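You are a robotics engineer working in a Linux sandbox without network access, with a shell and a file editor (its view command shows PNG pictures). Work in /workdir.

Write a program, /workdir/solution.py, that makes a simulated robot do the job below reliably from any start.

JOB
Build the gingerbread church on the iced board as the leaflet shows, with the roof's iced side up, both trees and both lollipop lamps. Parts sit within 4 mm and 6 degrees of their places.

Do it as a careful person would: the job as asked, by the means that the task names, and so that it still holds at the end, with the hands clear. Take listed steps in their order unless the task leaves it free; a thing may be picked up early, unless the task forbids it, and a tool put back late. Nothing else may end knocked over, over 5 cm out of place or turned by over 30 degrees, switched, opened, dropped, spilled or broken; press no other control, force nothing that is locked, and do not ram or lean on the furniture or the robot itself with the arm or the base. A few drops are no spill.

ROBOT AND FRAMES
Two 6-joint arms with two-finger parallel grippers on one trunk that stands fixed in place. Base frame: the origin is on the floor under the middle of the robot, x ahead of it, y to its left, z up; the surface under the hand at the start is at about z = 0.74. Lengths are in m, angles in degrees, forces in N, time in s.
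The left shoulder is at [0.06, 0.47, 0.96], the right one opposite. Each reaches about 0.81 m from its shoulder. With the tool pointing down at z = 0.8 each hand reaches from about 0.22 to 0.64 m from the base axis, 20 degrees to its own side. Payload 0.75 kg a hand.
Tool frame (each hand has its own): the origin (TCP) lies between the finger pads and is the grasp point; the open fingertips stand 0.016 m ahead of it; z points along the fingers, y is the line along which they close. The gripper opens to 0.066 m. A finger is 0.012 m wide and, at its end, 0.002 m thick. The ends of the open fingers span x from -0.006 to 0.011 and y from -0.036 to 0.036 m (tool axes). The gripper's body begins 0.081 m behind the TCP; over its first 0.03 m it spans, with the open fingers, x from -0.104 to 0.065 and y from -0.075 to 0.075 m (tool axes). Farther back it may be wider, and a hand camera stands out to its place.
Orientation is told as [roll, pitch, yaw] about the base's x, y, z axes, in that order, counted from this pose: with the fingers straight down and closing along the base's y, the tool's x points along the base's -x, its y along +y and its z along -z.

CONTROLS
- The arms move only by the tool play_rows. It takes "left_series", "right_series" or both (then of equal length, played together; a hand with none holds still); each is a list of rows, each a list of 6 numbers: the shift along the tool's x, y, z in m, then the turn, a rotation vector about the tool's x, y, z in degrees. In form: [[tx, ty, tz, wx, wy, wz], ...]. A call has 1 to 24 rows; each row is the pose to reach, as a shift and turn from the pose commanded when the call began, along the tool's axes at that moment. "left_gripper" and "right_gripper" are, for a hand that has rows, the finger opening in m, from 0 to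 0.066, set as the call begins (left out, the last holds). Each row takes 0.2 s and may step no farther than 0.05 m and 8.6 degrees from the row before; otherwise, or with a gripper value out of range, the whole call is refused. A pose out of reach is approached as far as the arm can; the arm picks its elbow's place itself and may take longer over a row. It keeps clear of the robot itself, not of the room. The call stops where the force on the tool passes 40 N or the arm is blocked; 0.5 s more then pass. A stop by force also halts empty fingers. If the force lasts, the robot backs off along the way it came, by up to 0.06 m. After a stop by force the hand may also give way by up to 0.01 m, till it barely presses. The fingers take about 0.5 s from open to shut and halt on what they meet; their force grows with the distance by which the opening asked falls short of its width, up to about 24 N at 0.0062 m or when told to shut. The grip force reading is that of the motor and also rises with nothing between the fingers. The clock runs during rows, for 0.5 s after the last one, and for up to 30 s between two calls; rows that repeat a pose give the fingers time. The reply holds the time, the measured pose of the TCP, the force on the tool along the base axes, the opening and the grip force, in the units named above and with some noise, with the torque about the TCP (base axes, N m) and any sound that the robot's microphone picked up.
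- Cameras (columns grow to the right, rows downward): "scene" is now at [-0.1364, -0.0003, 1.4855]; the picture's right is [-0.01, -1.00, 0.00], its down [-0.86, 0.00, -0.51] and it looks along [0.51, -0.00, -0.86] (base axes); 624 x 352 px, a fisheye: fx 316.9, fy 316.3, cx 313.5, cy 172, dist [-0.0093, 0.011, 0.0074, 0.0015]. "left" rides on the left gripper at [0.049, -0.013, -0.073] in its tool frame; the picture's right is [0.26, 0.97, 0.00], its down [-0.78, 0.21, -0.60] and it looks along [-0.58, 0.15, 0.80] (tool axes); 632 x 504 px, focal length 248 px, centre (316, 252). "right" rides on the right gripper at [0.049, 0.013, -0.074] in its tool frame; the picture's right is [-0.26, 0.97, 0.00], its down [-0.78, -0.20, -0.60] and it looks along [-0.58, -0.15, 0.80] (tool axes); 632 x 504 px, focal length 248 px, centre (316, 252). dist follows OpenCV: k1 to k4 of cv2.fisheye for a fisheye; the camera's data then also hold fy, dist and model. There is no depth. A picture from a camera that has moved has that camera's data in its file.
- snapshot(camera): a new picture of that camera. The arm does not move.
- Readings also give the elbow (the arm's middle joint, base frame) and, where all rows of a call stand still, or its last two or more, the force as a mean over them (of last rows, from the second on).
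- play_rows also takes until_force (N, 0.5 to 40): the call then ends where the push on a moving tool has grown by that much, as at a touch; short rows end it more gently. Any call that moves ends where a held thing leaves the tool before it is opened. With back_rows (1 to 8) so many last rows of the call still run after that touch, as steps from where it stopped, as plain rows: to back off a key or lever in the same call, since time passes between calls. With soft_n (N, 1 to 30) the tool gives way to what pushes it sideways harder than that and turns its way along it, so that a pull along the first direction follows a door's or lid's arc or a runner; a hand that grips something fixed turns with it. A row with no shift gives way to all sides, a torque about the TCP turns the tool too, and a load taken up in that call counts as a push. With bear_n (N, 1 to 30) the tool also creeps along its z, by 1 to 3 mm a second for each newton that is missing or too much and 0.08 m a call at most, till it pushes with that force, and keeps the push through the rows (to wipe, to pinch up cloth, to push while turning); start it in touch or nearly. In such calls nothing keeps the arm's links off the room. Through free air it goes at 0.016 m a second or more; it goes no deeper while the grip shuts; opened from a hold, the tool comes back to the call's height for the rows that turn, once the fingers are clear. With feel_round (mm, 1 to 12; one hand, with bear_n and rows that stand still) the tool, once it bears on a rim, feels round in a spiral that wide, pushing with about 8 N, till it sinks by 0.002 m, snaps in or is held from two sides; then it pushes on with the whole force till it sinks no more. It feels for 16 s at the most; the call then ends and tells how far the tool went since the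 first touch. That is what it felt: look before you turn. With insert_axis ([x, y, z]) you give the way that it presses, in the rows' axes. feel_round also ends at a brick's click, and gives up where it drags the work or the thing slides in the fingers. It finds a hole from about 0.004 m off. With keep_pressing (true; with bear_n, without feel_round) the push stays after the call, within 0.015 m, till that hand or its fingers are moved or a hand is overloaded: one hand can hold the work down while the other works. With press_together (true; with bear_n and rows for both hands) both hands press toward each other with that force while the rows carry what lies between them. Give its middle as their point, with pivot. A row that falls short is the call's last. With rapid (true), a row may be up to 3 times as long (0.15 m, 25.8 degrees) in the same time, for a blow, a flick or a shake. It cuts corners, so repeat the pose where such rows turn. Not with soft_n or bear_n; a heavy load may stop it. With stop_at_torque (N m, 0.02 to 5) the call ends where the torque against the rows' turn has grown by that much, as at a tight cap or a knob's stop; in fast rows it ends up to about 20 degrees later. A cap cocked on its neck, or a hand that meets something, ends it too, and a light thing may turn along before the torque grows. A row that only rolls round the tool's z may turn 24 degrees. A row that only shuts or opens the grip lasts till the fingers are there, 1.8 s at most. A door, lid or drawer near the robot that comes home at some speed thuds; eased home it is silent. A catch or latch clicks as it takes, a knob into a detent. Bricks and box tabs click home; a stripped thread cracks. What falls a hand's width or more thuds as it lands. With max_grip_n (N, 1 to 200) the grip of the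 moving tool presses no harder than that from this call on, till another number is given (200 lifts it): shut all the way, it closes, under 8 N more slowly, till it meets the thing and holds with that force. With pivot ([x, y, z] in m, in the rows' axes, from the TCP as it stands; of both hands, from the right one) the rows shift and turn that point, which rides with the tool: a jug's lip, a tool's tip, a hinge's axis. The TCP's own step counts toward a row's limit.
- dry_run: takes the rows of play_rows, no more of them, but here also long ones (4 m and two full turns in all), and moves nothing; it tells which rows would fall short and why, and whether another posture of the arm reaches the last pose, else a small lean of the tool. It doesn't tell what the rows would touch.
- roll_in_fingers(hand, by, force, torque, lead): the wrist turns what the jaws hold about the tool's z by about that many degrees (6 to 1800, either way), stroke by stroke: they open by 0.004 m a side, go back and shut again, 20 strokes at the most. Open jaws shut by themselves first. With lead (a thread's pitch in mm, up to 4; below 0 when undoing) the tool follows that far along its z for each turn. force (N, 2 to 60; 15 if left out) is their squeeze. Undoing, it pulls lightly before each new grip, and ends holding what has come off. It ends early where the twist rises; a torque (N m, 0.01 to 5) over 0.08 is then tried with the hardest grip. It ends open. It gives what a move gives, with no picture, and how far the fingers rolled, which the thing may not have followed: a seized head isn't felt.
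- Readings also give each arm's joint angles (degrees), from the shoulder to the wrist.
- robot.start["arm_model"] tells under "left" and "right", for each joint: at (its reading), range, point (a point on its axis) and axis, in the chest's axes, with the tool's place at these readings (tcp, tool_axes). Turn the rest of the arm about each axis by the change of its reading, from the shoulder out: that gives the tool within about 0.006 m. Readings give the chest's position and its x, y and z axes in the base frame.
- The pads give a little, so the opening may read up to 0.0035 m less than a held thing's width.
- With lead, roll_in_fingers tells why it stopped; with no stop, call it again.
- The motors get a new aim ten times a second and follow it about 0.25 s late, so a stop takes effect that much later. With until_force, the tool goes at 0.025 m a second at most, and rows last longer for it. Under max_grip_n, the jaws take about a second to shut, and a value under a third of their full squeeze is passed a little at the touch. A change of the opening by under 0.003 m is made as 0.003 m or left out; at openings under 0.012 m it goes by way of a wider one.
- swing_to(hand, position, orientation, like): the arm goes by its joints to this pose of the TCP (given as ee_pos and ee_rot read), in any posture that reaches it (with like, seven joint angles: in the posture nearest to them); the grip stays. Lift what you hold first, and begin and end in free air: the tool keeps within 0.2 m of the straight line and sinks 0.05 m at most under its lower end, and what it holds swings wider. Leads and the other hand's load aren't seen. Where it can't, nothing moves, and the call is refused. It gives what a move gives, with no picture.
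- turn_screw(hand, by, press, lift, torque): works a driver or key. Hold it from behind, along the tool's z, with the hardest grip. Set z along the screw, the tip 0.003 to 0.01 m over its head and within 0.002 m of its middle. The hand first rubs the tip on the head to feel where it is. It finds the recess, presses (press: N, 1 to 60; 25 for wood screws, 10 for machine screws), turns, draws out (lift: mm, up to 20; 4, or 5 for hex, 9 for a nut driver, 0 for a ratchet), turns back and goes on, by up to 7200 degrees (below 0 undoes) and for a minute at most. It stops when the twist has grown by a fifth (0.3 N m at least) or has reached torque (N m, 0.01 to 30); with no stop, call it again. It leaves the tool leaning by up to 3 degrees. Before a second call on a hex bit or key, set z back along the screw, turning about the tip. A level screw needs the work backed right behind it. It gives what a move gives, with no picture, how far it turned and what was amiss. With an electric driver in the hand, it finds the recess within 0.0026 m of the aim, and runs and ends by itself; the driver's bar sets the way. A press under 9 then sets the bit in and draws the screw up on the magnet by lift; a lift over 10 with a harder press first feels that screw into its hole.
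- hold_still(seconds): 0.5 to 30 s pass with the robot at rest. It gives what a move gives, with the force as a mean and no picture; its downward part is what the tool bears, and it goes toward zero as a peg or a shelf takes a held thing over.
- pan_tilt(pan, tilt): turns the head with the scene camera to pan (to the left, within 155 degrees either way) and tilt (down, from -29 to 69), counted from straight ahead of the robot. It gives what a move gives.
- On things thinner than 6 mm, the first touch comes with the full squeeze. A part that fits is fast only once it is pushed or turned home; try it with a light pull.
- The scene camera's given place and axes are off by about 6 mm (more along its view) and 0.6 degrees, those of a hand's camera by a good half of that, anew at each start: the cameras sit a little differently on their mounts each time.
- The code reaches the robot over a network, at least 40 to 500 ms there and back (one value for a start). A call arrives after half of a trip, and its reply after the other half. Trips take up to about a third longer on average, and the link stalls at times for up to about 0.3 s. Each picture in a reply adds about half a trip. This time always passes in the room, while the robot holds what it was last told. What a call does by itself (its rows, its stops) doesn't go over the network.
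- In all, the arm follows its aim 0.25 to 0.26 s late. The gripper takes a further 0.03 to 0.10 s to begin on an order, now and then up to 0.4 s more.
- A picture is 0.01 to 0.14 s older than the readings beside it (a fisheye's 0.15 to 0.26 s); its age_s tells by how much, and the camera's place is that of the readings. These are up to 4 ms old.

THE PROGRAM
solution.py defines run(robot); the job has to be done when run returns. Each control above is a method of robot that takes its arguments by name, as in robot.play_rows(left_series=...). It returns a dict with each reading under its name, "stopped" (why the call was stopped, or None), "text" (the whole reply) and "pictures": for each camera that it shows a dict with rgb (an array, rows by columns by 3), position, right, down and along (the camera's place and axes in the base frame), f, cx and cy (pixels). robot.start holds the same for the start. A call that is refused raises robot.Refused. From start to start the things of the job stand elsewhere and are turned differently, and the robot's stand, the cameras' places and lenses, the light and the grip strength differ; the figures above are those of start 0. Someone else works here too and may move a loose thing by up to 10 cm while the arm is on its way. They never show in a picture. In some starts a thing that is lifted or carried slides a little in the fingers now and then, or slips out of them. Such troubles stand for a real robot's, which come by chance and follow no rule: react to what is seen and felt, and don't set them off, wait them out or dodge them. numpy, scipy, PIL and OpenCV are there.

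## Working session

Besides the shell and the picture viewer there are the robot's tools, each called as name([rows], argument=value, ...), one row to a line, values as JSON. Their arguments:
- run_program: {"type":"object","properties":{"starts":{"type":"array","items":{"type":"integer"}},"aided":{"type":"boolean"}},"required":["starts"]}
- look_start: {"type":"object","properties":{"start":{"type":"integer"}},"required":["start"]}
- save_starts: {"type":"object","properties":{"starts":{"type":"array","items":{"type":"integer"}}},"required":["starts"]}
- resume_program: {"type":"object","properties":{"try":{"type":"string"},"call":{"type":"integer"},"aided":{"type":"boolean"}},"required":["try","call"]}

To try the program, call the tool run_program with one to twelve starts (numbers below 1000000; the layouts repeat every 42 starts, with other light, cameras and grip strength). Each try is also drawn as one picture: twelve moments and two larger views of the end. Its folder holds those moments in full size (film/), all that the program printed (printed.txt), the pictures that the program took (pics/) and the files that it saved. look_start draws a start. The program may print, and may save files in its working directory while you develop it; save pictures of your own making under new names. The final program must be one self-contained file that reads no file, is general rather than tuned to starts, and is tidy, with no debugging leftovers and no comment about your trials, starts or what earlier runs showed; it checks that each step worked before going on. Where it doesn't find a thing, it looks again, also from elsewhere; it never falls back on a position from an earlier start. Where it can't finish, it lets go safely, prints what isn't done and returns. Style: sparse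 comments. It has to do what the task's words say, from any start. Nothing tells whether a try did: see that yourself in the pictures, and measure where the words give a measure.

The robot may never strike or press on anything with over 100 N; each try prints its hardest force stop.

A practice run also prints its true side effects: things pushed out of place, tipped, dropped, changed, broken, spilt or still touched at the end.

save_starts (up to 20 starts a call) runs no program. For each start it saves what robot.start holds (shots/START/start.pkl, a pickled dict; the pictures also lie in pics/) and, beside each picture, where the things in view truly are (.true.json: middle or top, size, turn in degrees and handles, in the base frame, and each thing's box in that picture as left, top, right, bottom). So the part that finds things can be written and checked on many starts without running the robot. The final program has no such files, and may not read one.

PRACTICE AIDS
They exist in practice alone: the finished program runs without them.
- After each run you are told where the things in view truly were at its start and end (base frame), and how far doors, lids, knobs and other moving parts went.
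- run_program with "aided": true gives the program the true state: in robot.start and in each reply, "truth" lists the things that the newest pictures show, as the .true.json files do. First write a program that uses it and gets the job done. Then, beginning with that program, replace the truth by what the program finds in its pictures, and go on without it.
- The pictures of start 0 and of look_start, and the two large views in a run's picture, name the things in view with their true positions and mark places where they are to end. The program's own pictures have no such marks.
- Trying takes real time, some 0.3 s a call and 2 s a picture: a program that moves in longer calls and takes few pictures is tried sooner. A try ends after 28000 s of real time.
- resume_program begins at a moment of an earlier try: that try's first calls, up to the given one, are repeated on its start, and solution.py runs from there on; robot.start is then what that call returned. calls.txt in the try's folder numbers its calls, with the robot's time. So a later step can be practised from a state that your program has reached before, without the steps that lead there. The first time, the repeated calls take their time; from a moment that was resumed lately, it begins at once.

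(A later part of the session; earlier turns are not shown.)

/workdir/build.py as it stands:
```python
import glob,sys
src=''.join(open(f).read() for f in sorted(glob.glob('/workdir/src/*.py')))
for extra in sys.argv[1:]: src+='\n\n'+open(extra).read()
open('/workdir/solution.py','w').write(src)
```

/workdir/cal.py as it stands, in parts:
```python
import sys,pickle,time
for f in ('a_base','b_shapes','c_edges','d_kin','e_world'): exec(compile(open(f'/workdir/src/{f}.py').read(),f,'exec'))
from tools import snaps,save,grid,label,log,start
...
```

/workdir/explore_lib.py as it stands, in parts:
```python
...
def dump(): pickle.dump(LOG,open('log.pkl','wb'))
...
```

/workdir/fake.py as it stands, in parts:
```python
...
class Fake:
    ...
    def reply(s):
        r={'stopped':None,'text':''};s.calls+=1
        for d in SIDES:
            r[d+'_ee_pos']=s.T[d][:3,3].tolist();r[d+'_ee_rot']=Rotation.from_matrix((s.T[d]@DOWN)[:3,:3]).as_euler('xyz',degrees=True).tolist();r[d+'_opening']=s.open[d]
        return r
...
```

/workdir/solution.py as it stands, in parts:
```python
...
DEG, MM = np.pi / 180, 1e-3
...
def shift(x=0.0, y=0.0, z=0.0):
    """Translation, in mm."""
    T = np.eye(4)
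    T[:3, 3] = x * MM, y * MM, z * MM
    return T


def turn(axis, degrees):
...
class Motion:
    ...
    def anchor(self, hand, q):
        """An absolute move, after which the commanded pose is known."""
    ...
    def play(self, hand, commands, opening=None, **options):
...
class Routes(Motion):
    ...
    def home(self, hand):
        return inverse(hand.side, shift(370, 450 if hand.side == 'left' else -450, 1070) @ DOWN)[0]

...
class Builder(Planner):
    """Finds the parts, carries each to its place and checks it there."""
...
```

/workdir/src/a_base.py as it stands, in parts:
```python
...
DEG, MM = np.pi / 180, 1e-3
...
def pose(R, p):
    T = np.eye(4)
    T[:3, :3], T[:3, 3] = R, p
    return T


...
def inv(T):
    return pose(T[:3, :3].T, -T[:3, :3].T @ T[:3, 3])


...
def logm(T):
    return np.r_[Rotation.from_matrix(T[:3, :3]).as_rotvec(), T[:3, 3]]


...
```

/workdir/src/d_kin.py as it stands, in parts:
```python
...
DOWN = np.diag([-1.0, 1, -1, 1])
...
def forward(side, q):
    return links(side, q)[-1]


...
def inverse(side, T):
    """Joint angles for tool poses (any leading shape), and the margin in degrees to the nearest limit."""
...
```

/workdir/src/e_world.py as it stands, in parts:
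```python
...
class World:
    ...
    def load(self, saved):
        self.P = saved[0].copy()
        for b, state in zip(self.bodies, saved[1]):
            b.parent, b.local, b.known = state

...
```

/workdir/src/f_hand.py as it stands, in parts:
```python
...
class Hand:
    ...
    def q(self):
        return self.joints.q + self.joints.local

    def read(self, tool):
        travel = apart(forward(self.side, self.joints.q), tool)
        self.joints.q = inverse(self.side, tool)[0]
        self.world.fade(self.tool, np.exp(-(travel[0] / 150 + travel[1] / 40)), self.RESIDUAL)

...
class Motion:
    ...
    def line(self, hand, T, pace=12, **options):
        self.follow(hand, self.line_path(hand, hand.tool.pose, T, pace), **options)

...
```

View /workdir/tmp/a.png

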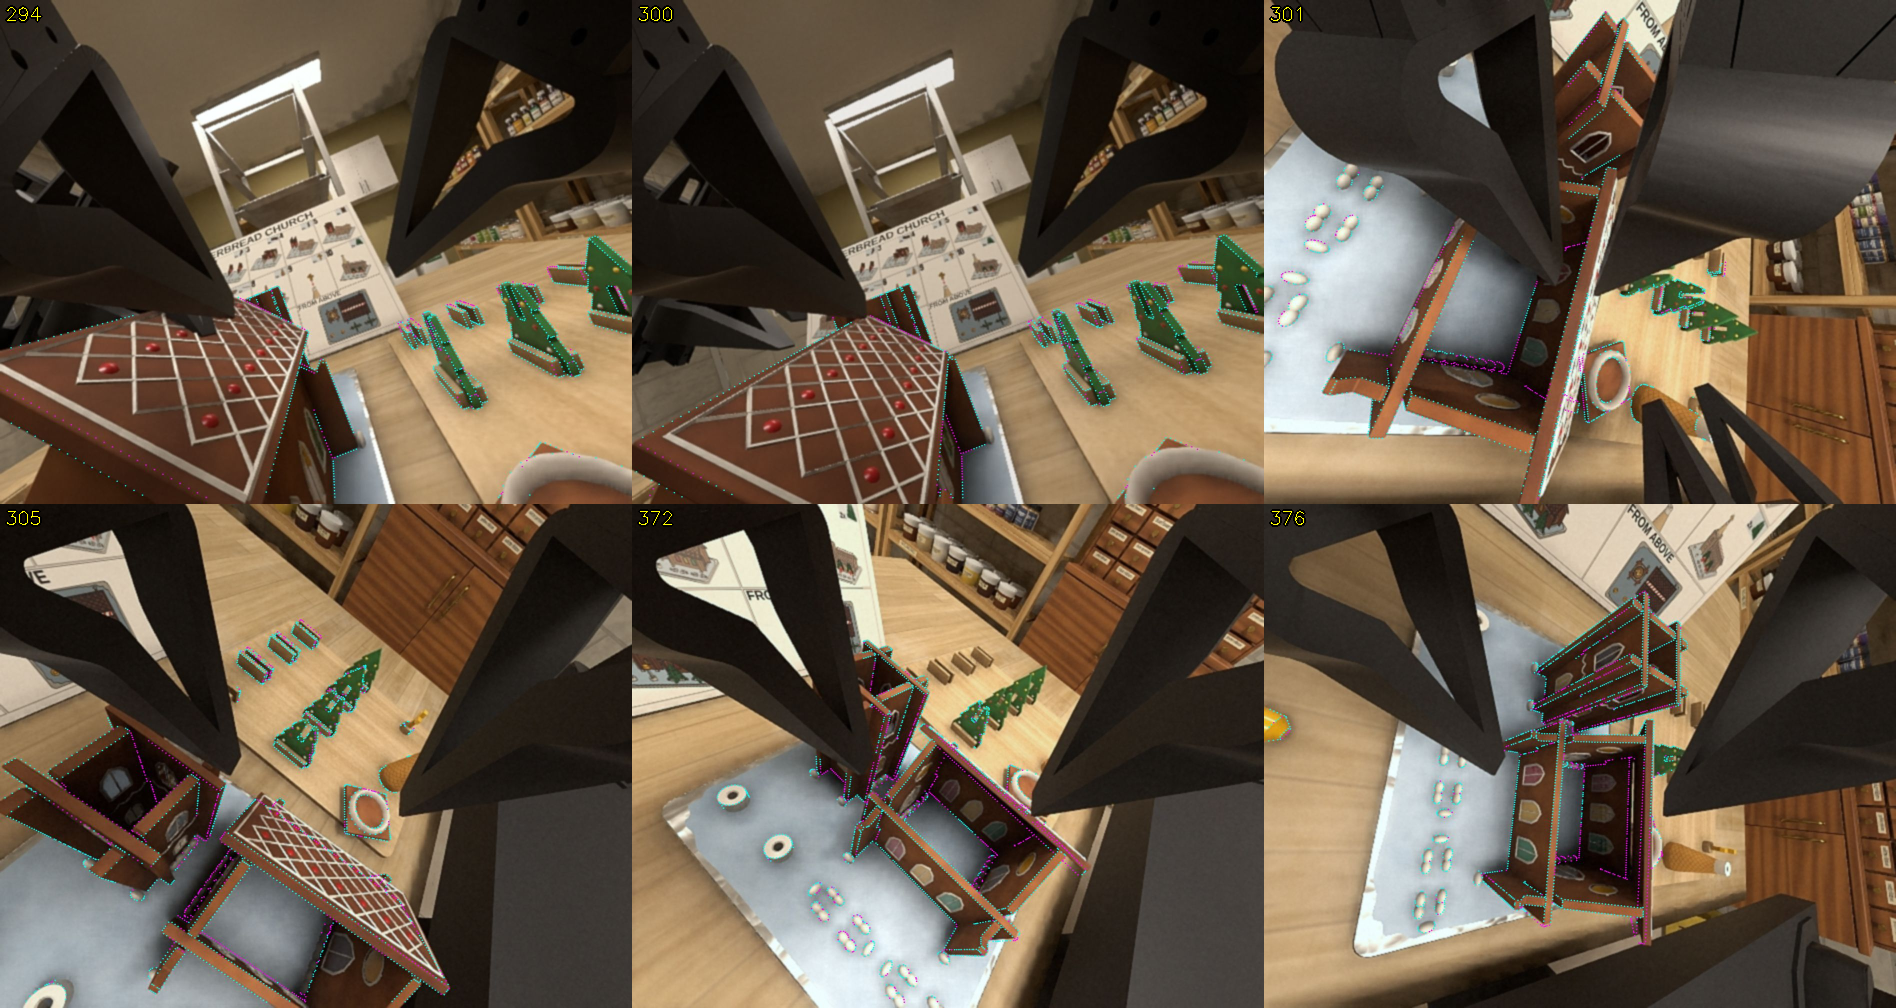

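```bash
cd /workdir && cat src/c_edges.py; sed -n 95,279p src/a_base.py
```

```text
# ---------------------------------------------------------------- edges in a picture

# Per hue: log(red/green) and log(blue/green), their spreads, and the correlation between them.
CHROMA = np.array([[0.53, -0.42, 0.10, 0.17, -0.6], [-0.40, -0.62, 0.18, 0.17, 0.0], [0.055, -0.095, 0.04, 0.055, -0.7],
                   [0.31, -1.65, 0.08, 0.45, -0.3], [0.42, -0.80, 0.055, 0.13, -0.6], [-0.06, 0.03, 0.03, 0.04, -0.6],
                   [0.21, -0.36, 0.045, 0.09, -0.8], [0.12, -0.16, 0.15, 0.15, 0.0], [1.00, -0.12, 0.30, 0.15, 0.0],
                   [0.00, 0.00, 9.00, 9.00, 0.0]], np.float32)
WOOD_RGB = np.array([172.0, 142, 102.5])


def likeness(rgb, hue):
    """How well colours match a hue, from 0 to 1."""
    L = np.log(rgb + 6)
    c = CHROMA[hue]
    u, v = (L[..., 0] - L[..., 1] - c[..., 0]) / c[..., 2], (L[..., 2] - L[..., 1] - c[..., 1]) / c[..., 3]
    miss = (u * u - 2 * c[..., 4] * u * v + v * v) / (1 - c[..., 4] ** 2)
    top = np.maximum(np.maximum(rgb[..., 0], rgb[..., 1]), rgb[..., 2])
    return np.where(hue == BLACK, np.clip((95 - top) / 35, 0, 1), np.clip((top - 18) / 25, 0, 1)) / (1 + (miss / 5) ** 2)


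def stripes(hue):
    return [hue, np.where(hue == RED, WHITE, hue)] if np.any(hue == RED) else [hue]


class Picture:
    """A colour-balanced pinhole picture; a fisheye's is straightened."""

    def __init__(self, data, gains):
        rgb = data['rgb'].astype(np.float32) * gains.astype(np.float32)
        self.f, self.centre = data['f'], np.array([data['cx'], data['cy']]) - 0.5
        if data.get('model') == 'fisheye':
            lens = np.array([[self.f, 0, self.centre[0]], [0, data['fy'], self.centre[1]], [0, 0, 1]])
            self.f, self.centre = 380.0, np.array([480.0, 240.0])
            flat = np.array([[self.f, 0, self.centre[0]], [0, self.f, self.centre[1]], [0, 0, 1]])
            maps = cv2.fisheye.initUndistortRectifyMap(lens, np.array(data['dist']), np.eye(3), flat, (960, 480), cv2.CV_32F)
            rgb = cv2.remap(rgb, *maps, cv2.INTER_LINEAR)
        self.rgb = cv2.GaussianBlur(rgb, (0, 0), 0.7)
        self.size = np.array(self.rgb.shape[1::-1])
        self.maps = {}

    def balance(self, camera):
        """The gains that give the table top its usual colour."""
        top = np.stack(np.meshgrid(np.arange(0.3, 0.65, 0.006), np.arange(-0.45, 0.55, 0.006), [TABLE]), -1)
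        pixels = self.pixels(camera, top.reshape(-1, 3))
        L = np.log(self.colours(pixels[:, None])[self.shows(pixels), 0] + 6)
        L, wood = L[L.max(1) > 4.4], np.log(WOOD_RGB + 6)
        found = wood
        for radius in (0.2, 0.12, 0.08, 0.06):
            off = L - found
            near = np.hypot(1.5 * (off[:, 0] - off[:, 1]), off[:, 2] - off[:, 1]) < radius
            if near.sum() < 200:
                return np.ones(3)
            found = np.median(L[near] - L[near, 1:2], axis=0) + np.median(L[near, 1])
        return WOOD_RGB / (np.exp(found) - 6)

    def pixels(self, camera, X):
        Y = apply(inv(camera), X)
        return Y[..., :2] / np.maximum(Y[..., 2:], 1e-3) * self.f + self.centre

    def rays(self, camera, pixels):
        return unit(np.insert((pixels - self.centre) / self.f, 2, 1, axis=-1)) @ camera[:3, :3].T

    def shows(self, pixels, border=5):
        return ((pixels > border) & (pixels < self.size - border)).all(-1)

    def colours(self, pixels):
        return cv2.remap(self.rgb, pixels.astype(np.float32), None, cv2.INTER_LINEAR, borderMode=cv2.BORDER_REPLICATE)

    def hue_map(self, hue, blur=0):
        if (hue, blur) not in self.maps:
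            self.maps[hue, blur] = (cv2.GaussianBlur(self.hue_map(hue), (0, 0), blur) if blur else
                                    np.max([likeness(self.rgb, h) for h in stripes(hue)], axis=0).astype(np.float32))
        return self.maps[hue, blur]

    def hue_at(self, pixels, hues, blur):
        """Likeness to the hues (one per column) at the pixels."""
        result = np.zeros(pixels.shape[:2], np.float32)
        for hue in set(hues.tolist()):
            at = np.ascontiguousarray(pixels[:, hues == hue], np.float32)
            result[:, hues == hue] = cv2.remap(self.hue_map(hue, blur), at, None, cv2.INTER_LINEAR)
        return result

    def sweep(self, camera, points, hues, T, spans, steps, blur):
        """Slides and turns coloured points over a level grid (x, y, yaw) around the pose T; returns the best fit."""
        x, y, yaws = (np.arange(-(span // step), span // step + 1) * step for span, step in zip(spans, steps))
        slides = np.stack(np.meshgrid(x, y, [0]), -1).reshape(-1, 3) * MM
        best = -1, T
        for yaw in yaws:
            turned = pose((turn('z', yaw) @ T)[:3, :3], T[:3, 3])
            scores = self.hue_at(self.pixels(camera, apply(turned, points) + slides[:, None]), hues, blur).mean(1)
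            if scores.max() > best[0]:
                best = scores.max(), moved(turned, slides[scores.argmax()])
        return best


class Outline:
    """The edge samples of one placed shape that a camera should see, with the hues expected beside them."""

    def __init__(self, shape, T, picture, camera, scenery):
        eye, R = apply(inv(T), camera[:3, 3]), T[:3, :3]
        sight = unit(shape.points - eye)
        f1, f2 = dot(shape.n1, sight), dot(shape.n2, sight)
        sharp = shape.kind == SHARP
        crease = sharp & (np.maximum(f1, f2) < -0.02)
        k = np.nonzero(np.where(sharp, np.minimum(f1, f2) < 0, np.abs(f1) < 0.131))[0]
        sight, sharp, crease, bulge = sight[k], sharp[k, None], crease[k], unit(shape.n1[k] + shape.n2[k])
        across = np.where(sharp, np.cross(shape.along[k], sight), bulge - sight * f1[k, None])
        facing = norm(across) > 0.2
        across = unit(across) * np.where(dot(across, bulge) < 0, -1, 1)[:, None]
        X = apply(T, shape.points[k] + shape.bevel[k, None] * np.where(crease[:, None], bulge, across))
        across = across @ R.T
        pixels = picture.pixels(camera, X)
        normal = across @ camera[:3, :2]
        scale = picture.f / np.maximum((X - camera[:3, 3]) @ camera[:3, 2], 1e-3) / norm(normal)
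        normal = unit(normal)
        ok = np.nonzero(facing & picture.shows(pixels))[0]
        cell = np.c_[pixels[ok] / 2.5, normal[ok] * 1.2].round().astype(int) @ [1, 300, 90000, 450000]
        ok = ok[np.unique(cell, return_index=True)[1]]
        self.in_view = len(ok)
        offsets = np.array([0, -2.2, 2.2, -4, 4])[:, None, None]
        depth, solid = scenery.cast(picture.rays(camera, pixels[ok] + offsets * normal[ok]).reshape(-1, 3))
        depth, hues = depth.reshape(5, -1) - norm(X[ok] - camera[:3, 3]), scenery.hue[solid].reshape(5, -1)
        owner = scenery.owner[solid].reshape(5, -1)
        hidden = (depth < -1.5 * MM) & (owner != scenery.owner_of(shape, T))
        clear = (depth[0] > -1.5 * MM) & ~hidden[:3].any(0) & ~(hidden & (hues == BLACK)).any(0)
        clear &= ~crease[ok] | (hues[1] == hues[2])
        ok = ok[clear]
        self.index, self.X, self.across, self.scale = k[ok], X[ok], across[ok], scale[ok]
        self.pixels, self.normal, self.crease = pixels[ok], normal[ok], crease[ok]
        self.hue = shape.hue[self.index]
        self.behind = np.where(self.crease, self.hue, hues[2, clear])
        self.jacobian = np.c_[np.cross(self.X, self.across), self.across] * self.scale[:, None]
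        # Samples on one straight edge share their error, so they count for less.
        off_line = np.abs(self.normal @ self.pixels.T - dot(self.normal, self.pixels)[:, None])
        alike = ((self.normal @ self.normal.T > 0.97) & (off_line < 1.2)).sum(1)
        self.trust = np.where(self.crease, 0.3, 1) / (1 + 0.12 * alike)

    def search(self, picture, span):
        """Finds colour steps along each normal: their offsets in pixels and how well they fit."""
        steps = np.arange(-span - 2, span + 3)
        C = picture.colours(self.pixels[:, None] + steps[:, None] * self.normal[:, None])
        slope = norm(C[:, 2:] - C[:, :-2])
        before, peak, after = slope[:, :-2], slope[:, 1:-1], slope[:, 2:]
        self.offsets = steps[2:-2] + np.clip(0.5 * (before - after) / np.minimum(before - 2 * peak + after, -1e-6), -0.5, 0.5)
        contrast = np.maximum(peak - 4, 0) / (norm(C[:, 2:-2]) + 30)
        like = np.array([likeness(C, hue[:, None]) for hue in stripes(self.hue)])
        inside, outside, distinct = like[..., :-4], like[..., 4:], (self.behind != self.hue)[:, None]
        fit = np.max((0.03 + inside) * np.where(distinct, 1.05 - outside, 0.05 + 0.5 * outside), axis=0)
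        fit *= 1.02 - likeness(C[:, 4:], BLACK) * (self.behind != BLACK)[:, None]
        self.plausible = ~distinct[:, 0] * np.maximum(inside[0, :, span], likeness(C[:, span], BLACK))
        self.scores = ((peak > before) & (peak >= after)) * contrast / (contrast + 0.06) * fit

    def match(self, predicted, sigma):
        """Soft assignment: the offset each sample should move by, and its weight."""
        W = self.scores * np.exp(-0.5 * ((self.offsets - predicted[:, None]) / np.reshape(sigma, (-1, 1))) ** 2)
        total = W.sum(1) + 1e-9
        return (W * self.offsets).sum(1) / total, total / (total + 0.12)

    def quality(self):
        """How much of the outline was found, from 0 to 1; an edge before its own hue need not show."""
        return np.average(np.maximum(self.weight, 0.5 * self.plausible), weights=np.where(self.behind == self.hue, 0.25, 1))
def heading(T):
    return np.arctan2(T[1, 0], T[0, 0]) / DEG


# ---------------------------------------------------------------- shapes

BROWN, GREEN, WHITE, YELLOW, WAFFLE, BLUE, WOOD, BLACK, RED, ANY = range(10)
SMOOTH, SHARP = 0, 1
PLANES = 14


class Shape:
    """Convex solids (for sight lines and clearance) and sample points on their edges. Built in mm."""

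    def __init__(self):
        self.samples, self.solids = [], []

    def add_solid(self, normals, corners, hue, at):
        normals, corners = unit(np.array(normals, float)) @ at[:3, :3].T, apply(at, np.array(corners) * MM)
        planes = np.c_[normals, (corners @ normals.T).max(0)]
        middle = (corners.min(0) + corners.max(0)) / 2
        self.solids.append((np.resize(planes, (PLANES, 4)), np.r_[middle, norm(corners - middle).max()], hue, corners))

    def add_samples(self, points, along, n1, n2, hue, kind, at, bevel=0.0):
        vectors = [np.broadcast_to(v, points.shape) @ at[:3, :3].T for v in (along, n1, n2)]
        self.samples.append(np.c_[apply(at, points * MM), *vectors, np.tile([bevel * MM, hue, kind], (len(points), 1))])

    def add_edge(self, a, b, n1, n2, hue, at, bevel=0.0, step=2.0):
        a, b, n1, n2 = (np.array(v, float) for v in (a, b, n1, n2))
        count = int((norm(b - a) - 0.73) / step)
        if count:
            inset = bevel * (n1 + n2) / max(1 + n1 @ n2, 0.3)
            points = a + np.outer((np.arange(count) + 0.8) / (count + 0.6), b - a) - inset
            self.add_samples(points, unit(b - a), n1, n2, hue, SHARP, at, bevel)

    def plate(self, outline, thick, hue, at=EYE, bevel=0.4, step=2.0):
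        """A counter-clockwise outline in x and z, extruded along y."""
        P = np.insert(np.array(outline, float), 1, 0, axis=1)
        Q = np.roll(P, -1, 0)
        out = unit(np.cross([0, 1, 0], Q - P))
        half = np.array([0, thick / 2, 0])
        for k in range(len(P)):
            for s in (1, -1):
                self.add_edge(P[k] + s * half, Q[k] + s * half, out[k], (0, s, 0), hue, at, bevel, step)
            if np.cross(out[k - 1], out[k])[1] < -0.3:
                self.add_edge(P[k] - half, P[k] + half, out[k - 1], out[k], hue, at, bevel, step / 2)
        levels = np.unique(P[:, 2].round(2))
        for low, high in zip(levels, levels[1:]):
            ks = [k for k in range(len(P)) if (P[k, 2] - (low + high) / 2) * (Q[k, 2] - (low + high) / 2) < 0]
            ends = {k: [P[k] + (Q[k] - P[k]) * (z - P[k, 2]) / (Q[k, 2] - P[k, 2]) for z in (low, high)] for k in ks}
            ks.sort(key=lambda k: ends[k][0][0] + ends[k][1][0])
            for a, b in zip(ks[::2], ks[1::2]):
                normals = [out[a], out[b], (0, 1, 0), (0, -1, 0), (0, 0, 1), (0, 0, -1)]
                self.add_solid(normals, [c + s * half for c in ends[a] + ends[b] for s in (1, -1)], hue, at)
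        return self

    def box(self, size, hue, at=EYE, **more):
        """Stands on the origin of `at`."""
        x, y, z = size
        return self.plate([(-x / 2, 0), (x / 2, 0), (x / 2, z), (-x / 2, z)], y, hue, at, **more)

    def taper(self, sections, hue, at=EYE):
        """Solids between rectangles (z, x0, x1, y0, y1), without edge samples."""
        for a, b in zip(sections, sections[1:]):
            dz, dx0, dx1, dy0, dy1 = np.subtract(b, a) / (b[0] - a[0])
            normals = [(-1, 0, dx0), (1, 0, -dx1), (0, -1, dy0), (0, 1, -dy1), (0, 0, 1), (0, 0, -1)]
            self.add_solid(normals, [(x, y, s[0]) for s in (a, b) for x in s[1:3] for y in s[3:]], hue, at)
        return self

    def lathe(self, profile, hue, at=EYE, step=2.0, solid=True):
        """Points (radius, z), from the bottom outward and up, spun about z."""
        P = np.array(profile, float)
        d = np.diff(P, axis=0)
        out = unit(np.c_[d[:, 1], -d[:, 0]])

        def spun(r, z, count):
            a = np.arange(count) * 2 * np.pi / count
            return np.c_[r * np.cos(a), r * np.sin(a), np.full(count, z)]

        for k in range(len(d)):
            if abs(out[k, 0]) > 0.1:
                count = max(1, int(norm(d[k]) / step + 0.03))
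                for t in (np.arange(count) + 0.5) / count:
                    n = spun(*out[k], 24)
                    self.add_samples(spun(*(P[k] + t * d[k]), 24), n, n, n, hue, SMOOTH, at)
            if solid and d[k, 1] > 0:
                corners = np.r_[spun(*P[k], 12), spun(*P[k + 1], 12)]
                self.add_solid(np.r_[spun(*out[k], 24)[1::2], [(0, 0, 1), (0, 0, -1)]], corners, hue, at)
            if k and out[k - 1, 0] * out[k, 1] - out[k - 1, 1] * out[k, 0] > 0.45:
                count = max(12, int(2 * np.pi * P[k, 0] / step))
                along = np.cross([0, 0, 1], spun(1, 0, count))
                self.add_samples(spun(*P[k], count), along, spun(*out[k - 1], count), spun(*out[k], count), hue, SHARP, at)
        return self

    def bead(self, radii, hue, at):
        k = np.arange(130) + 0.5
        z = 1 - k / 65
        ball = np.c_[np.sqrt(1 - z * z) * np.cos(2.39996 * k), np.sqrt(1 - z * z) * np.sin(2.39996 * k), z]
        n = unit(ball / radii)
        self.add_samples(ball * radii, n, n, n, hue, SMOOTH, at)
        normals = np.r_[np.eye(3), -np.eye(3), list(itertools.product((1, -1), repeat=3))] / radii
        self.add_solid(normals, ball * radii * 0.88, hue, at)
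        return self

    def done(self):
        self.planes, self.balls, self.solid_hue = (np.array([s[k] for s in self.solids]) for k in range(3))
        self.corners = np.concatenate([s[3] for s in self.solids])
        S = np.concatenate(self.samples) if self.samples else np.zeros((0, 15))
        S = S[self.distance(S[:, :3]) + S[:, 12] > -0.15 * MM]
        self.points, self.along, self.n1, self.n2 = S[:, 0:3], S[:, 3:6], S[:, 6:9], S[:, 9:12]
        self.bevel, self.hue, self.kind = S[:, 12], S[:, 13].astype(int), S[:, 14].astype(int)
        self.middle = (self.corners.min(0) + self.corners.max(0)) / 2
        self.radius = norm(self.corners - self.middle).max()
        grid = 12 * MM * np.stack(np.meshgrid(range(-6, 7), range(-3, 4), range(11)), -1).reshape(-1, 3)
        sparse = self.points[np.unique((self.points / (4 * MM)).round(), axis=0, return_index=True)[1]]
        self.skin = np.insert(np.r_[sparse, grid[self.distance(grid) < -MM]], 3, 0, axis=1)
        rng = np.random.default_rng(0)
        k = rng.choice(len(self.balls), 80, p=share(self.balls[:, 3]))
        self.core = np.array([rng.dirichlet(np.full(len(self.solids[j][3]), 0.2)) @ self.solids[j][3] for j in k])
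        self.core_hue = self.solid_hue[k]
        return self

    def distance(self, X, reach=12 * MM):
        """Signed distance of points from the solids (never overestimated), capped at `reach`."""
        result = np.broadcast_to(reach, len(X)).copy()
        if len(X):
            centres, radii = self.balls[:, :3], self.balls[:, 3]
            k = np.nonzero(norm(centres - np.clip(centres, X.min(0), X.max(0))) < radii + result.max())[0]
            near = dot(X, X)[:, None] - 2 * X @ centres[k].T + dot(centres[k], centres[k])
            i, j = np.nonzero(near < (radii[k] + result[:, None]) ** 2)
            planes = self.planes[k[j]]
            np.minimum.at(result, i, (np.einsum('ijk,ik->ij', planes[..., :3], X[i]) - planes[..., 3]).max(1, initial=-1))
        return result

    def clearance(self, skin, T=EYE, reach=25):
        """The least distance in mm between the solids and a skin at the pose T."""
        return (self.distance(apply(T, skin[:, :3]), reach * MM + skin[:, 3]) - skin[:, 3]).min() / MM


class Obstacles(Shape):
    """The solids of several placed shapes."""

    def __init__(self, placed):
        super().__init__()
        planes = [s.planes[..., :3] @ T[:3, :3].T for s, T in placed]
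        self.planes = np.concatenate([np.dstack([n, s.planes[..., 3] + n @ T[:3, 3]]) for n, (s, T) in zip(planes, placed)])
        self.balls = np.concatenate([placed_skin(s.balls, T) for s, T in placed])


def placed_skin(skin, T):
    return np.c_[apply(T, skin[:, :3]), skin[:, 3]]


class Scenery:
    """Shapes at given poses, as seen from one eye point."""

    def __init__(self, placed, eye):
        self.placed = placed
        self.normals = np.concatenate([s.planes[..., :3] @ T[:3, :3].T for s, T in placed]).astype(np.float32)
        self.heights = np.concatenate([s.planes[..., 3] - s.planes[..., :3] @ apply(inv(T), eye) for s, T in placed])
        self.heights = self.heights.astype(np.float32)
        self.centres = np.concatenate([apply(T, s.balls[:, :3]) for s, T in placed]) - eye
        radii = np.concatenate([s.balls[:, 3] for s, _ in placed])
        tangent = dot(self.centres, self.centres) - radii ** 2
        self.cone = np.where(tangent > 0, np.sqrt(np.abs(tangent)), -9).astype(np.float32)
        self.hue = np.r_[np.concatenate([s.solid_hue for s, _ in placed]), ANY]
        self.backdrop = (radii > 150 * MM) & (self.hue[:-1] != BLACK)
        self.owner = np.r_[np.concatenate([np.full(len(s.balls), k) for k, (s, _) in enumerate(placed)]), -1]

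    def owner_of(self, shape, T):
        return next((k for k, (s, at) in enumerate(self.placed) if s is shape and np.allclose(at, T)), -2)

    def cast(self, rays):
        """Depth and index of the first solid along each unit ray (-1 for none). Slabs hide nothing that lies on them."""
        rays = rays.astype(np.float32)
        i, j = np.nonzero(rays @ self.centres.T.astype(np.float32) > self.cone)
        rate = dot(self.normals[j], rays[i, None])
        t = self.heights[j] / np.where(rate == 0, 1e-9, rate)
        enter, leave = np.where(rate < 0, t, -9).max(1, initial=-9), np.where(rate < 0, 9, t).min(1, initial=9)
        hit = np.nonzero((enter < leave) & (enter > 0))[0]
        enter += 30 * MM * self.backdrop[j]
        hit = hit[np.argsort(-enter[hit])]
        depth, solid = np.full(len(rays), 9.0), np.full(len(rays), -1)
        depth[i[hit]], solid[i[hit]] = enter[hit], j[hit]
        return depth, solid
```

```bash
cd /workdir && cat src/d_kin.py && cat mk.py && cat > tmp/noise.py <<'E'

def run(robot):
    import pickle
    B = Builder(robot)
    hand = B.hands[0]
    B.anchor(B.hands[1], B.home(B.hands[1]))
    q0 = inverse('left', shift(380, 150, 960) @ turn('z', -90) @ turn('y', 15) @ DOWN)[0]
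    B.anchor(hand, q0)
    out = {}
    c0 = hand.command.copy()
    def series(name, d, rows, n, hold=0):
        rec = []
        for k in range(n):
            a, b = hand.command, c0 + (1 if k % 2 else -1) * np.array(d) * DEG
            B.play(hand, [a + (b - a) * t for t in np.arange(1, rows + 1) / rows] + [b] * hold)
            rec.append(np.r_[b, hand.joints.q, B.reply['clock']])
        out[name] = np.array(rec)
    series('all1', [.9, .9, .9, .9, .9, .9], 1, 60)
    series('all1h', [.9, .9, .9, .9, .9, .9], 1, 60, 2)
    series('all6', [.9, .9, .9, .9, .9, .9], 6, 40, 1)
    series('sh1', [0, .9, 0, 0, 0, 0], 1, 60)
    series('sh1h', [0, .9, 0, 0, 0, 0], 1, 60, 2)
    series('sh4', [0, .9, 0, 0, 0, 0], 4, 40, 1)
    series('roll', [0, 0, 0, 0, 0, 1], 1, 40, 1)
    series('tiny', [0, .1, 0, 0, 0, 0], 1, 30, 1)
    pickle.dump(out, open('noise.pkl', 'wb'))
E
python3 build.py tmp/noise.py && tail -3 solution.py
```

```text
# ---------------------------------------------------------------- arm kinematics

SHOULDER = {'left': np.array([0.06, 0.47, 0.96]), 'right': np.array([0.06, -0.47, 0.96])}
READING_SIGN = {'left': np.array([-1, 1, 1, -1, 1, -1]), 'right': np.ones(6)}
LOWEST, HIGHEST = np.array([-150, -95, 20, -168, 12, -168]) * DEG, np.array([150, 66, 172, 168, 121, 168]) * DEG
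UPPER_ARM, BEND, FOREARM, WRIST = np.hypot(0.05955, 0.3), np.arctan2(0.05955, 0.3), 0.3, 0.1997
DOWN = np.diag([-1.0, 1, -1, 1])


def links(side, q):
    """The frame of each joint; the last one is the tool."""
    a = q / DEG
    waist = moved(turn('z', a[0]), SHOULDER[side])
    shoulder = waist @ turn('y', a[1])
    elbow = shoulder @ shift(59.55, 0, 300) @ turn('y', a[2])
    roll = elbow @ shift(z=FOREARM / MM) @ turn('z', a[3])
    wrist = roll @ turn('y', a[4])
    return waist, shoulder, elbow, roll, wrist, wrist @ turn('z', a[5]) @ shift(z=WRIST / MM)


def forward(side, q):
    return links(side, q)[-1]


def joint_twists(side, q):
    return np.array([adjoint(T)[:, k] for T, k in zip(links(side, q), (2, 1, 1, 2, 1, 2))]).T


def weight_torques(side, q):
    """What the weights of upper arm, forearm and hand put on each joint, in kg m."""
    frames, twists = links(side, q), joint_twists(side, q)
    masses = (1, 0.8, (0.03, 0, 0.2)), (2, 0.8, (0, 0, 0.17)), (5, 1, (-0.015, 0, -0.11))
    return sum(mass * (np.arange(6) <= k) * (np.cross(twists[:3].T, apply(frames[k], np.array(at)))[:, 2] + twists[5])
               for k, mass, at in masses)


def inverse(side, T):
    """Joint angles for tool poses (any leading shape), and the margin in degrees to the nearest limit."""
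    w = T[..., :3, 3] - WRIST * T[..., :3, 2] - SHOULDER[side]
    waist = np.arctan2(w[..., 1], w[..., 0])
    cosine = (dot(w, w) - UPPER_ARM ** 2 - FOREARM ** 2) / (2 * UPPER_ARM * FOREARM)
    fold = np.arccos(np.clip(cosine, -1, 1))
    slope = np.arctan2(norm(w[..., :2]), w[..., 2]) - np.arctan2(FOREARM * np.sin(fold), UPPER_ARM + FOREARM * np.cos(fold))
    c, s, cp, sp = np.cos(waist), np.sin(waist), np.cos(slope + fold), np.sin(slope + fold)
    M = np.stack([c * cp, s * cp, -sp, -s, c, 0 * c, c * sp, s * sp, cp], -1).reshape(c.shape + (3, 3)) @ T[..., :3, :3]
    q = np.stack([waist, slope - BEND, fold + BEND, np.arctan2(M[..., 1, 2], M[..., 0, 2]),
                  np.arccos(np.clip(M[..., 2, 2], -1, 1)), np.arctan2(M[..., 2, 1], -M[..., 2, 0])], -1)
    return q, np.minimum(q - LOWEST, HIGHEST - q).min(-1) / DEG - 100 * np.maximum(cosine - 1, 0)


def read_tool(reply, side):
    roll, pitch, yaw = reply[side + '_ee_rot']
    return moved(turn('z', yaw) @ turn('y', pitch) @ turn('x', roll) @ DOWN, reply[side + '_ee_pos'])


def read_camera(data):
    u, _, v = np.linalg.svd(np.array([data['right'], data['down'], data['along']]).T)
    return pose(u @ v, data['position'])
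"""mk.py [stop=N] [state=runs/X/stateNNNN.pkl] [skip=1,2] [extra=file]: builds solution.py with the debug layer."""
import glob,sys,base64,zlib
o=dict(a.split('=') for a in sys.argv[1:]);t=''
if 'stop' in o: t+='STOP_AFTER = %s\n'%o['stop']
if 'skip' in o: t+='SKIP = (%s,)\n'%o['skip']
if 'state' in o: t+='STATE = %r\n'%base64.b64encode(zlib.compress(open(o['state'],'rb').read())).decode()
src=''.join(open(f).read() for f in sorted(glob.glob('/workdir/src/*.py')))+'\n\n'+open('/workdir/dbg.py').read().replace('#OPTIONS\n',t)
if 'extra' in o: src+='\n\n'+open(o['extra']).read()
open('/workdir/solution.py','w').write(src);compile(src,'solution.py','exec')
    series('roll', [0, 0, 0, 0, 0, 1], 1, 40, 1)
    series('tiny', [0, .1, 0, 0, 0, 0], 1, 30, 1)
    pickle.dump(out, open('noise.pkl', 'wb'))
```

run_program(starts=[1,35], aided=true)

```text
start 1: the program ran to its end; ended at 549 s after 392 calls; force stops 0; side effects: none; picture: runs/033_start1/film.png
truly, at the start (base frame, m): iced cake board middle [0.439, 0.123, 0.751], turned -90.0 degrees; gingerbread gable middle [0.51, 0.53, 0.804], turned 0.0 degrees; nave wall middle [0.51, 0.396, 0.781], turned 0.0 degrees; roof panel middle [0.34, 0.53, 0.785], turned 0.0 degrees; tower wall middle [0.545, -0.066, 0.81], turned 0.0 degrees; tower wall middle [0.544, -0.2, 0.81], turned 0.0 degrees; cookie tree half middle [0.43, -0.066, 0.779], turned 0.0 degrees; cookie tree half middle [0.429, -0.2, 0.785], turned 0.0 degrees; lollipop middle [0.439, 0.579, 0.749], turned 52.0 degrees; gingerbread gable middle [0.51, 0.464, 0.804], turned 0.0 degrees; nave wall middle [0.51, 0.33, 0.781], turned 0.0 degrees; roof panel middle [0.34, 0.464, 0.785], turned 0.0 degrees; tower wall middle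 [0.545, -0.132, 0.81], turned 0.0 degrees; tower wall middle [0.544, -0.266, 0.81], turned 0.0 degrees; cookie tree half middle [0.43, -0.132, 0.779], turned 0.0 degrees; cookie tree half middle [0.429, -0.266, 0.785], turned 0.0 degrees
truly, at the end (base frame, m): iced cake board middle [0.439, 0.123, 0.751], turned -90.0 degrees; gingerbread gable middle [0.51, 0.53, 0.804], turned 0.0 degrees; nave wall middle [0.51, 0.396, 0.781], turned 0.0 degrees; roof panel middle [0.34, 0.53, 0.785], turned 0.0 degrees; tower wall middle [0.545, -0.066, 0.81], turned 0.0 degrees; tower wall middle [0.544, -0.2, 0.81], turned 0.0 degrees; cookie tree half middle [0.43, -0.066, 0.779], turned 0.0 degrees; cookie tree half middle [0.429, -0.2, 0.785], turned 0.0 degrees; lollipop middle [0.439, 0.579, 0.749], turned 52.0 degrees; gingerbread gable middle [0.51, 0.464, 0.804], turned 0.0 degrees; nave wall middle [0.51, 0.33, 0.781], turned 0.0 degrees; roof panel middle [0.34, 0.464, 0.785], turned 0.0 degrees; tower wall middle [0.545, -0.132, 0.81], turned 0.0 degrees; tower wall middle [0.544, -0.266, 0.81], turned 0.0 degrees; cookie tree half middle [0.43, -0.132, 0.779], turned 0.0 degrees; cookie tree half middle [0.429, -0.266, 0.785], turned 0.0 degrees

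start 35: the program ran to its end; ended at 448 s after 392 calls; force stops 0; side effects: none; picture: runs/033_start35/film.png
truly, at the start (base frame, m): iced cake board middle [0.409, 0.14, 0.751], turned -90.0 degrees; gingerbread gable middle [0.46, 0.53, 0.804], turned 0.0 degrees; nave wall middle [0.46, 0.396, 0.781], turned 0.0 degrees; roof panel middle [0.29, 0.53, 0.785], turned 0.0 degrees; tower wall middle [0.482, -0.058, 0.81], turned -1.0 degrees; tower wall middle [0.481, -0.192, 0.81], turned -1.0 degrees; cookie tree half middle [0.367, -0.057, 0.779], turned -1.0 degrees; cookie tree half middle [0.366, -0.191, 0.785], turned -1.0 degrees; lollipop middle [0.25, 0.33, 0.782], turned -90.0 degrees; gingerbread gable middle [0.46, 0.464, 0.804], turned 0.0 degrees; nave wall middle [0.46, 0.33, 0.781], turned 0.0 degrees; roof panel middle [0.29, 0.464, 0.785], turned 0.0 degrees; tower wall middle [0.481, -0.124, 0.81], turned -1.0 degrees; tower wall middle [0.48, -0.258, 0.81], turned -1.0 degrees; cookie tree half middle [0.366, -0.123, 0.779], turned -1.0 degrees; cookie tree half middle [0.365, -0.257, 0.785], turned -1.0 degrees
truly, at the end (base frame, m): iced cake board middle [0.409, 0.14, 0.751], turned -90.0 degrees; gingerbread gable middle [0.46, 0.53, 0.804], turned 0.0 degrees; nave wall middle [0.46, 0.396, 0.781], turned 0.0 degrees; roof panel middle [0.29, 0.53, 0.785], turned 0.0 degrees; tower wall middle [0.482, -0.058, 0.81], turned -1.0 degrees; tower wall middle [0.481, -0.192, 0.81], turned -1.0 degrees; cookie tree half middle [0.367, -0.057, 0.779], turned -1.0 degrees; cookie tree half middle [0.366, -0.191, 0.785], turned -1.0 degrees; lollipop middle [0.25, 0.33, 0.782], turned -90.0 degrees;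 gingerbread gable middle [0.46, 0.464, 0.804], turned 0.0 degrees; nave wall middle [0.46, 0.33, 0.781], turned 0.0 degrees; roof panel middle [0.29, 0.464, 0.785], turned 0.0 degrees; tower wall middle [0.481, -0.124, 0.81], turned -1.0 degrees; tower wall middle [0.48, -0.258, 0.81], turned -1.0 degrees; cookie tree half middle [0.366, -0.123, 0.779], turned -1.0 degrees; cookie tree half middle [0.365, -0.257, 0.785], turned -1.0 degrees
```

```bash
cd /workdir && cat > tmp/n1.py <<'E'
import pickle,numpy as np,sys
np.set_printoptions(suppress=True,precision=2,linewidth=200)
for r in ('033_start1','033_start35'):
    D=pickle.load(open(f'runs/{r}/noise.pkl','rb'))
    for k,a in D.items():
        a=a[2:];e=np.degrees(a[:,6:12]-a[:,:6]);m=np.array([e[0::2].mean(0),e[1::2].mean(0)]);n=e-m[np.arange(len(e))%2]
        ac=(n[1:]*n[:-1]).mean(0)/(n*n).mean(0).clip(1e-9)
        print(r[4:],'%-6s'%k,'dt %.2f'%np.diff(a[:,12]).mean(),'half-gap',(m[0]-m[1])/2,'sd',n.std(0),'ac',ac)
D=pickle.load(open(f'runs/033_start1/noise.pkl','rb'))
for k in ('sh1h','tiny'):
    print(k);print(np.degrees(D[k][:14,6:12]-D[k][:14,:6]))
E
python3 tmp/n1.py
```

```text
start1 all1   dt 1.03 half-gap [0.2  0.74 0.51 0.16 0.18 0.36] sd [0.12 0.21 0.32 0.11 0.24 0.15] ac [ 0.1   0.38  0.31  0.1   0.31 -0.03]
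start1 all1h  dt 1.43 half-gap [0.18 0.68 0.43 0.11 0.08 0.32] sd [0.11 0.24 0.44 0.09 0.24 0.14] ac [0.36 0.56 0.66 0.23 0.43 0.04]
start1 all6   dt 2.23 half-gap [0.35 0.74 0.38 0.11 0.18 0.23] sd [0.06 0.13 0.19 0.07 0.18 0.08] ac [ 0.08  0.13  0.23  0.07 -0.04  0.3 ]
start1 sh1    dt 1.05 half-gap [ 0.    0.8  -0.01  0.    0.08  0.  ] sd [0.03 0.15 0.2  0.06 0.17 0.06] ac [0.65 0.24 0.73 0.27 0.19 0.72]
start1 sh1h   dt 1.43 half-gap [ 0.    0.79 -0.01 -0.    0.12 -0.01] sd [0.06 0.13 0.11 0.05 0.16 0.07] ac [ 0.87  0.2   0.68 -0.01  0.29  0.8 ]
start1 sh4    dt 1.83 half-gap [ 0.    0.78 -0.01 -0.03  0.1  -0.  ] sd [0.02 0.12 0.06 0.06 0.16 0.03] ac [-0.04 -0.01  0.41 -0.01 -0.06  0.06]
start1 roll   dt 1.23 half-gap [-0.   -0.    0.01 -0.    0.01  0.45] sd [0.02 0.09 0.05 0.05 0.14 0.12] ac [ 0.6   0.83  0.47  0.45  0.24 -0.09]
start1 tiny   dt 1.23 half-gap [ 0.    0.11 -0.01 -0.    0.05  0.01] sd [0.03 0.05 0.05 0.04 0.07 0.03] ac [0.76 0.71 0.48 0.61 0.21 0.44]
start35 all1   dt 0.79 half-gap [0.19 0.76 0.44 0.17 0.21 0.37] sd [0.14 0.27 0.6  0.11 0.38 0.16] ac [-0.02  0.62  0.75 -0.01  0.67  0.06]
start35 all1h  dt 1.17 half-gap [0.12 0.69 0.41 0.13 0.12 0.26] sd [0.2  0.22 0.48 0.1  0.32 0.23] ac [ 0.6   0.4   0.52 -0.13  0.4   0.32]
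start35 all6   dt 1.98 half-gap [0.27 0.69 0.36 0.12 0.13 0.2 ] sd [0.07 0.17 0.27 0.1  0.18 0.11] ac [-0.05  0.19 -0.05 -0.34  0.03  0.04]
start35 sh1    dt 0.77 half-gap [-0.    0.76  0.01 -0.01  0.05  0.01] sd [0.08 0.27 0.28 0.06 0.19 0.07] ac [0.89 0.71 0.91 0.4  0.51 0.48]
start35 sh1h   dt 1.18 half-gap [ 0.    0.76 -0.02 -0.01  0.07  0.  ] sd [0.05 0.22 0.22 0.04 0.21 0.1 ] ac [0.79 0.59 0.73 0.25 0.4  0.8 ]
start35 sh4    dt 1.57 half-gap [-0.    0.79 -0.02  0.    0.1   0.01] sd [0.02 0.15 0.14 0.05 0.15 0.08] ac [0.5  0.13 0.43 0.41 0.15 0.87]
start35 roll   dt 0.97 half-gap [-0.    0.    0.   -0.02 -0.02  0.37] sd [0.02 0.09 0.11 0.06 0.15 0.11] ac [0.74 0.83 0.83 0.18 0.46 0.37]
start35 tiny   dt 0.97 half-gap [ 0.    0.11 -0.01  0.    0.04  0.  ] sd [0.02 0.03 0.09 0.02 0.11 0.03] ac [0.81 0.13 0.76 0.19 0.67 0.68]
sh1h
[[ 0.21  2.24  0.44 -0.   -0.69  0.28]
 [ 0.21  1.14  0.39  0.   -0.29  0.27]
 [ 0.25  2.48  0.45 -0.03 -0.52  0.27]
 [ 0.22  0.96  0.38  0.1  -0.45  0.31]
 [ 0.21  2.36  0.4  -0.09 -0.57  0.27]
 [ 0.18  0.69  0.48  0.04 -0.75  0.21]
 [ 0.2   2.14  0.48 -0.   -0.63  0.28]
 [ 0.21  0.68  0.52  0.05 -0.79  0.23]
 [ 0.22  2.45  0.45  0.02 -0.26  0.25]
 [ 0.22  0.83  0.31  0.04 -0.6   0.25]
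 [ 0.2   2.55  0.37  0.09 -0.35  0.24]
 [ 0.18  0.88  0.41 -0.03 -0.68  0.28]
 [ 0.2   2.23  0.39 -0.01 -0.63  0.28]
 [ 0.19  0.85  0.32 -0.04 -0.56  0.21]]
tiny
[[ 0.03  1.93  0.07  0.1  -0.51  0.18]
 [ 0.06  1.8  -0.02  0.04 -0.56  0.22]
 [ 0.03  2.   -0.02  0.1  -0.48  0.19]
 [ 0.02  1.78  0.01  0.1  -0.49  0.18]
 [ 0.05  1.97  0.01  0.03 -0.42  0.21]
 [ 0.04  1.77  0.01  0.04 -0.56  0.2 ]
 [ 0.01  1.97  0.03  0.1  -0.5   0.17]
 [ 0.04  1.74  0.06  0.04 -0.58  0.19]
 [ 0.    1.9   0.12  0.08 -0.38  0.16]
 [-0.    1.66  0.18  0.09 -0.53  0.15]
 [-0.    1.86  0.18  0.09 -0.53  0.15]
 [ 0.    1.72  0.08  0.09 -0.49  0.16]
 [ 0.    1.9   0.11  0.08 -0.36  0.16]
 [-0.    1.65  0.15  0.09 -0.5   0.16]]
```

```bash
cd /workdir && cat > tmp/n2.py <<'E'
import sys
for f in ('a_base','d_kin'): exec(open(f'src/{f}.py').read())
import pickle
np.set_printoptions(suppress=True,precision=2,linewidth=220)
im=np.full((900,1700,3),255,np.uint8)
for row,r in enumerate(('033_start1','033_start35')):
    D=pickle.load(open(f'runs/{r}/noise.pkl','rb'));x0=10
    for k,a in D.items():
        e=np.array([np.r_[(forward('left',q[6:12])-forward('left',q[:6]))[:3,3]/MM, logm(pose((forward('left',q[6:12])@inv(forward('left',q[:6])))[:3,:3],np.zeros(3)))[:3]/DEG*4] for q in a])
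        m=np.array([e[2::2].mean(0),e[3::2].mean(0)]);n=e-m[np.arange(len(e))%2]
        print(r[4:],'%-6s'%k,'sd mm',n[2:,:3].std(0),'deg',n[2:,3:].std(0)/4)
        for j in range(6):
            y=row*450+50+j*70
            cv2.line(im,(x0,y),(x0+4*len(a),y),(200,200,200))
            cv2.polylines(im,[np.c_[x0+4*np.arange(len(a)),y-8*n[:,j]].astype(np.int32)],False,[(200,0,0),(0,140,0),(0,0,220)][j%3],1,cv2.LINE_AA)
        cv2.putText(im,k,(x0,row*450+15),0,.5,(0,0,0));x0+=4*len(a)+12
cv2.imwrite('tmp/a.png',im)
E
python3 tmp/n2.py
```

```text
start1 all1   sd mm [0.81 0.77 1.04] deg [0.11 0.11 0.14]
start1 all1h  sd mm [0.88 1.18 0.99] deg [0.16 0.15 0.13]
start1 all6   sd mm [0.5  0.54 0.63] deg [0.16 0.11 0.05]
start1 sh1    sd mm [0.54 0.8  1.2 ] deg [0.25 0.2  0.05]
start1 sh1h   sd mm [0.45 0.52 1.01] deg [0.19 0.14 0.04]
start1 sh4    sd mm [0.41 0.49 1.01] deg [0.21 0.18 0.04]
start1 roll   sd mm [0.38 0.39 0.56] deg [0.14 0.12 0.13]
start1 tiny   sd mm [0.22 0.22 0.33] deg [0.05 0.07 0.02]
start35 all1   sd mm [1.29 1.16 1.73] deg [0.12 0.13 0.14]
start35 all1h  sd mm [1.28 1.5  1.28] deg [0.16 0.13 0.14]
start35 all6   sd mm [0.66 0.66 0.8 ] deg [0.16 0.13 0.09]
start35 sh1    sd mm [0.8  0.86 1.38] deg [0.2  0.16 0.06]
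start35 sh1h   sd mm [0.61 0.65 1.28] deg [0.22 0.2  0.07]
start35 sh4    sd mm [0.39 0.38 1.01] deg [0.17 0.15 0.08]
start35 roll   sd mm [0.3  0.37 1.07] deg [0.11 0.1  0.11]
start35 tiny   sd mm [0.3  0.24 0.44] deg [0.08 0.06 0.05]
```

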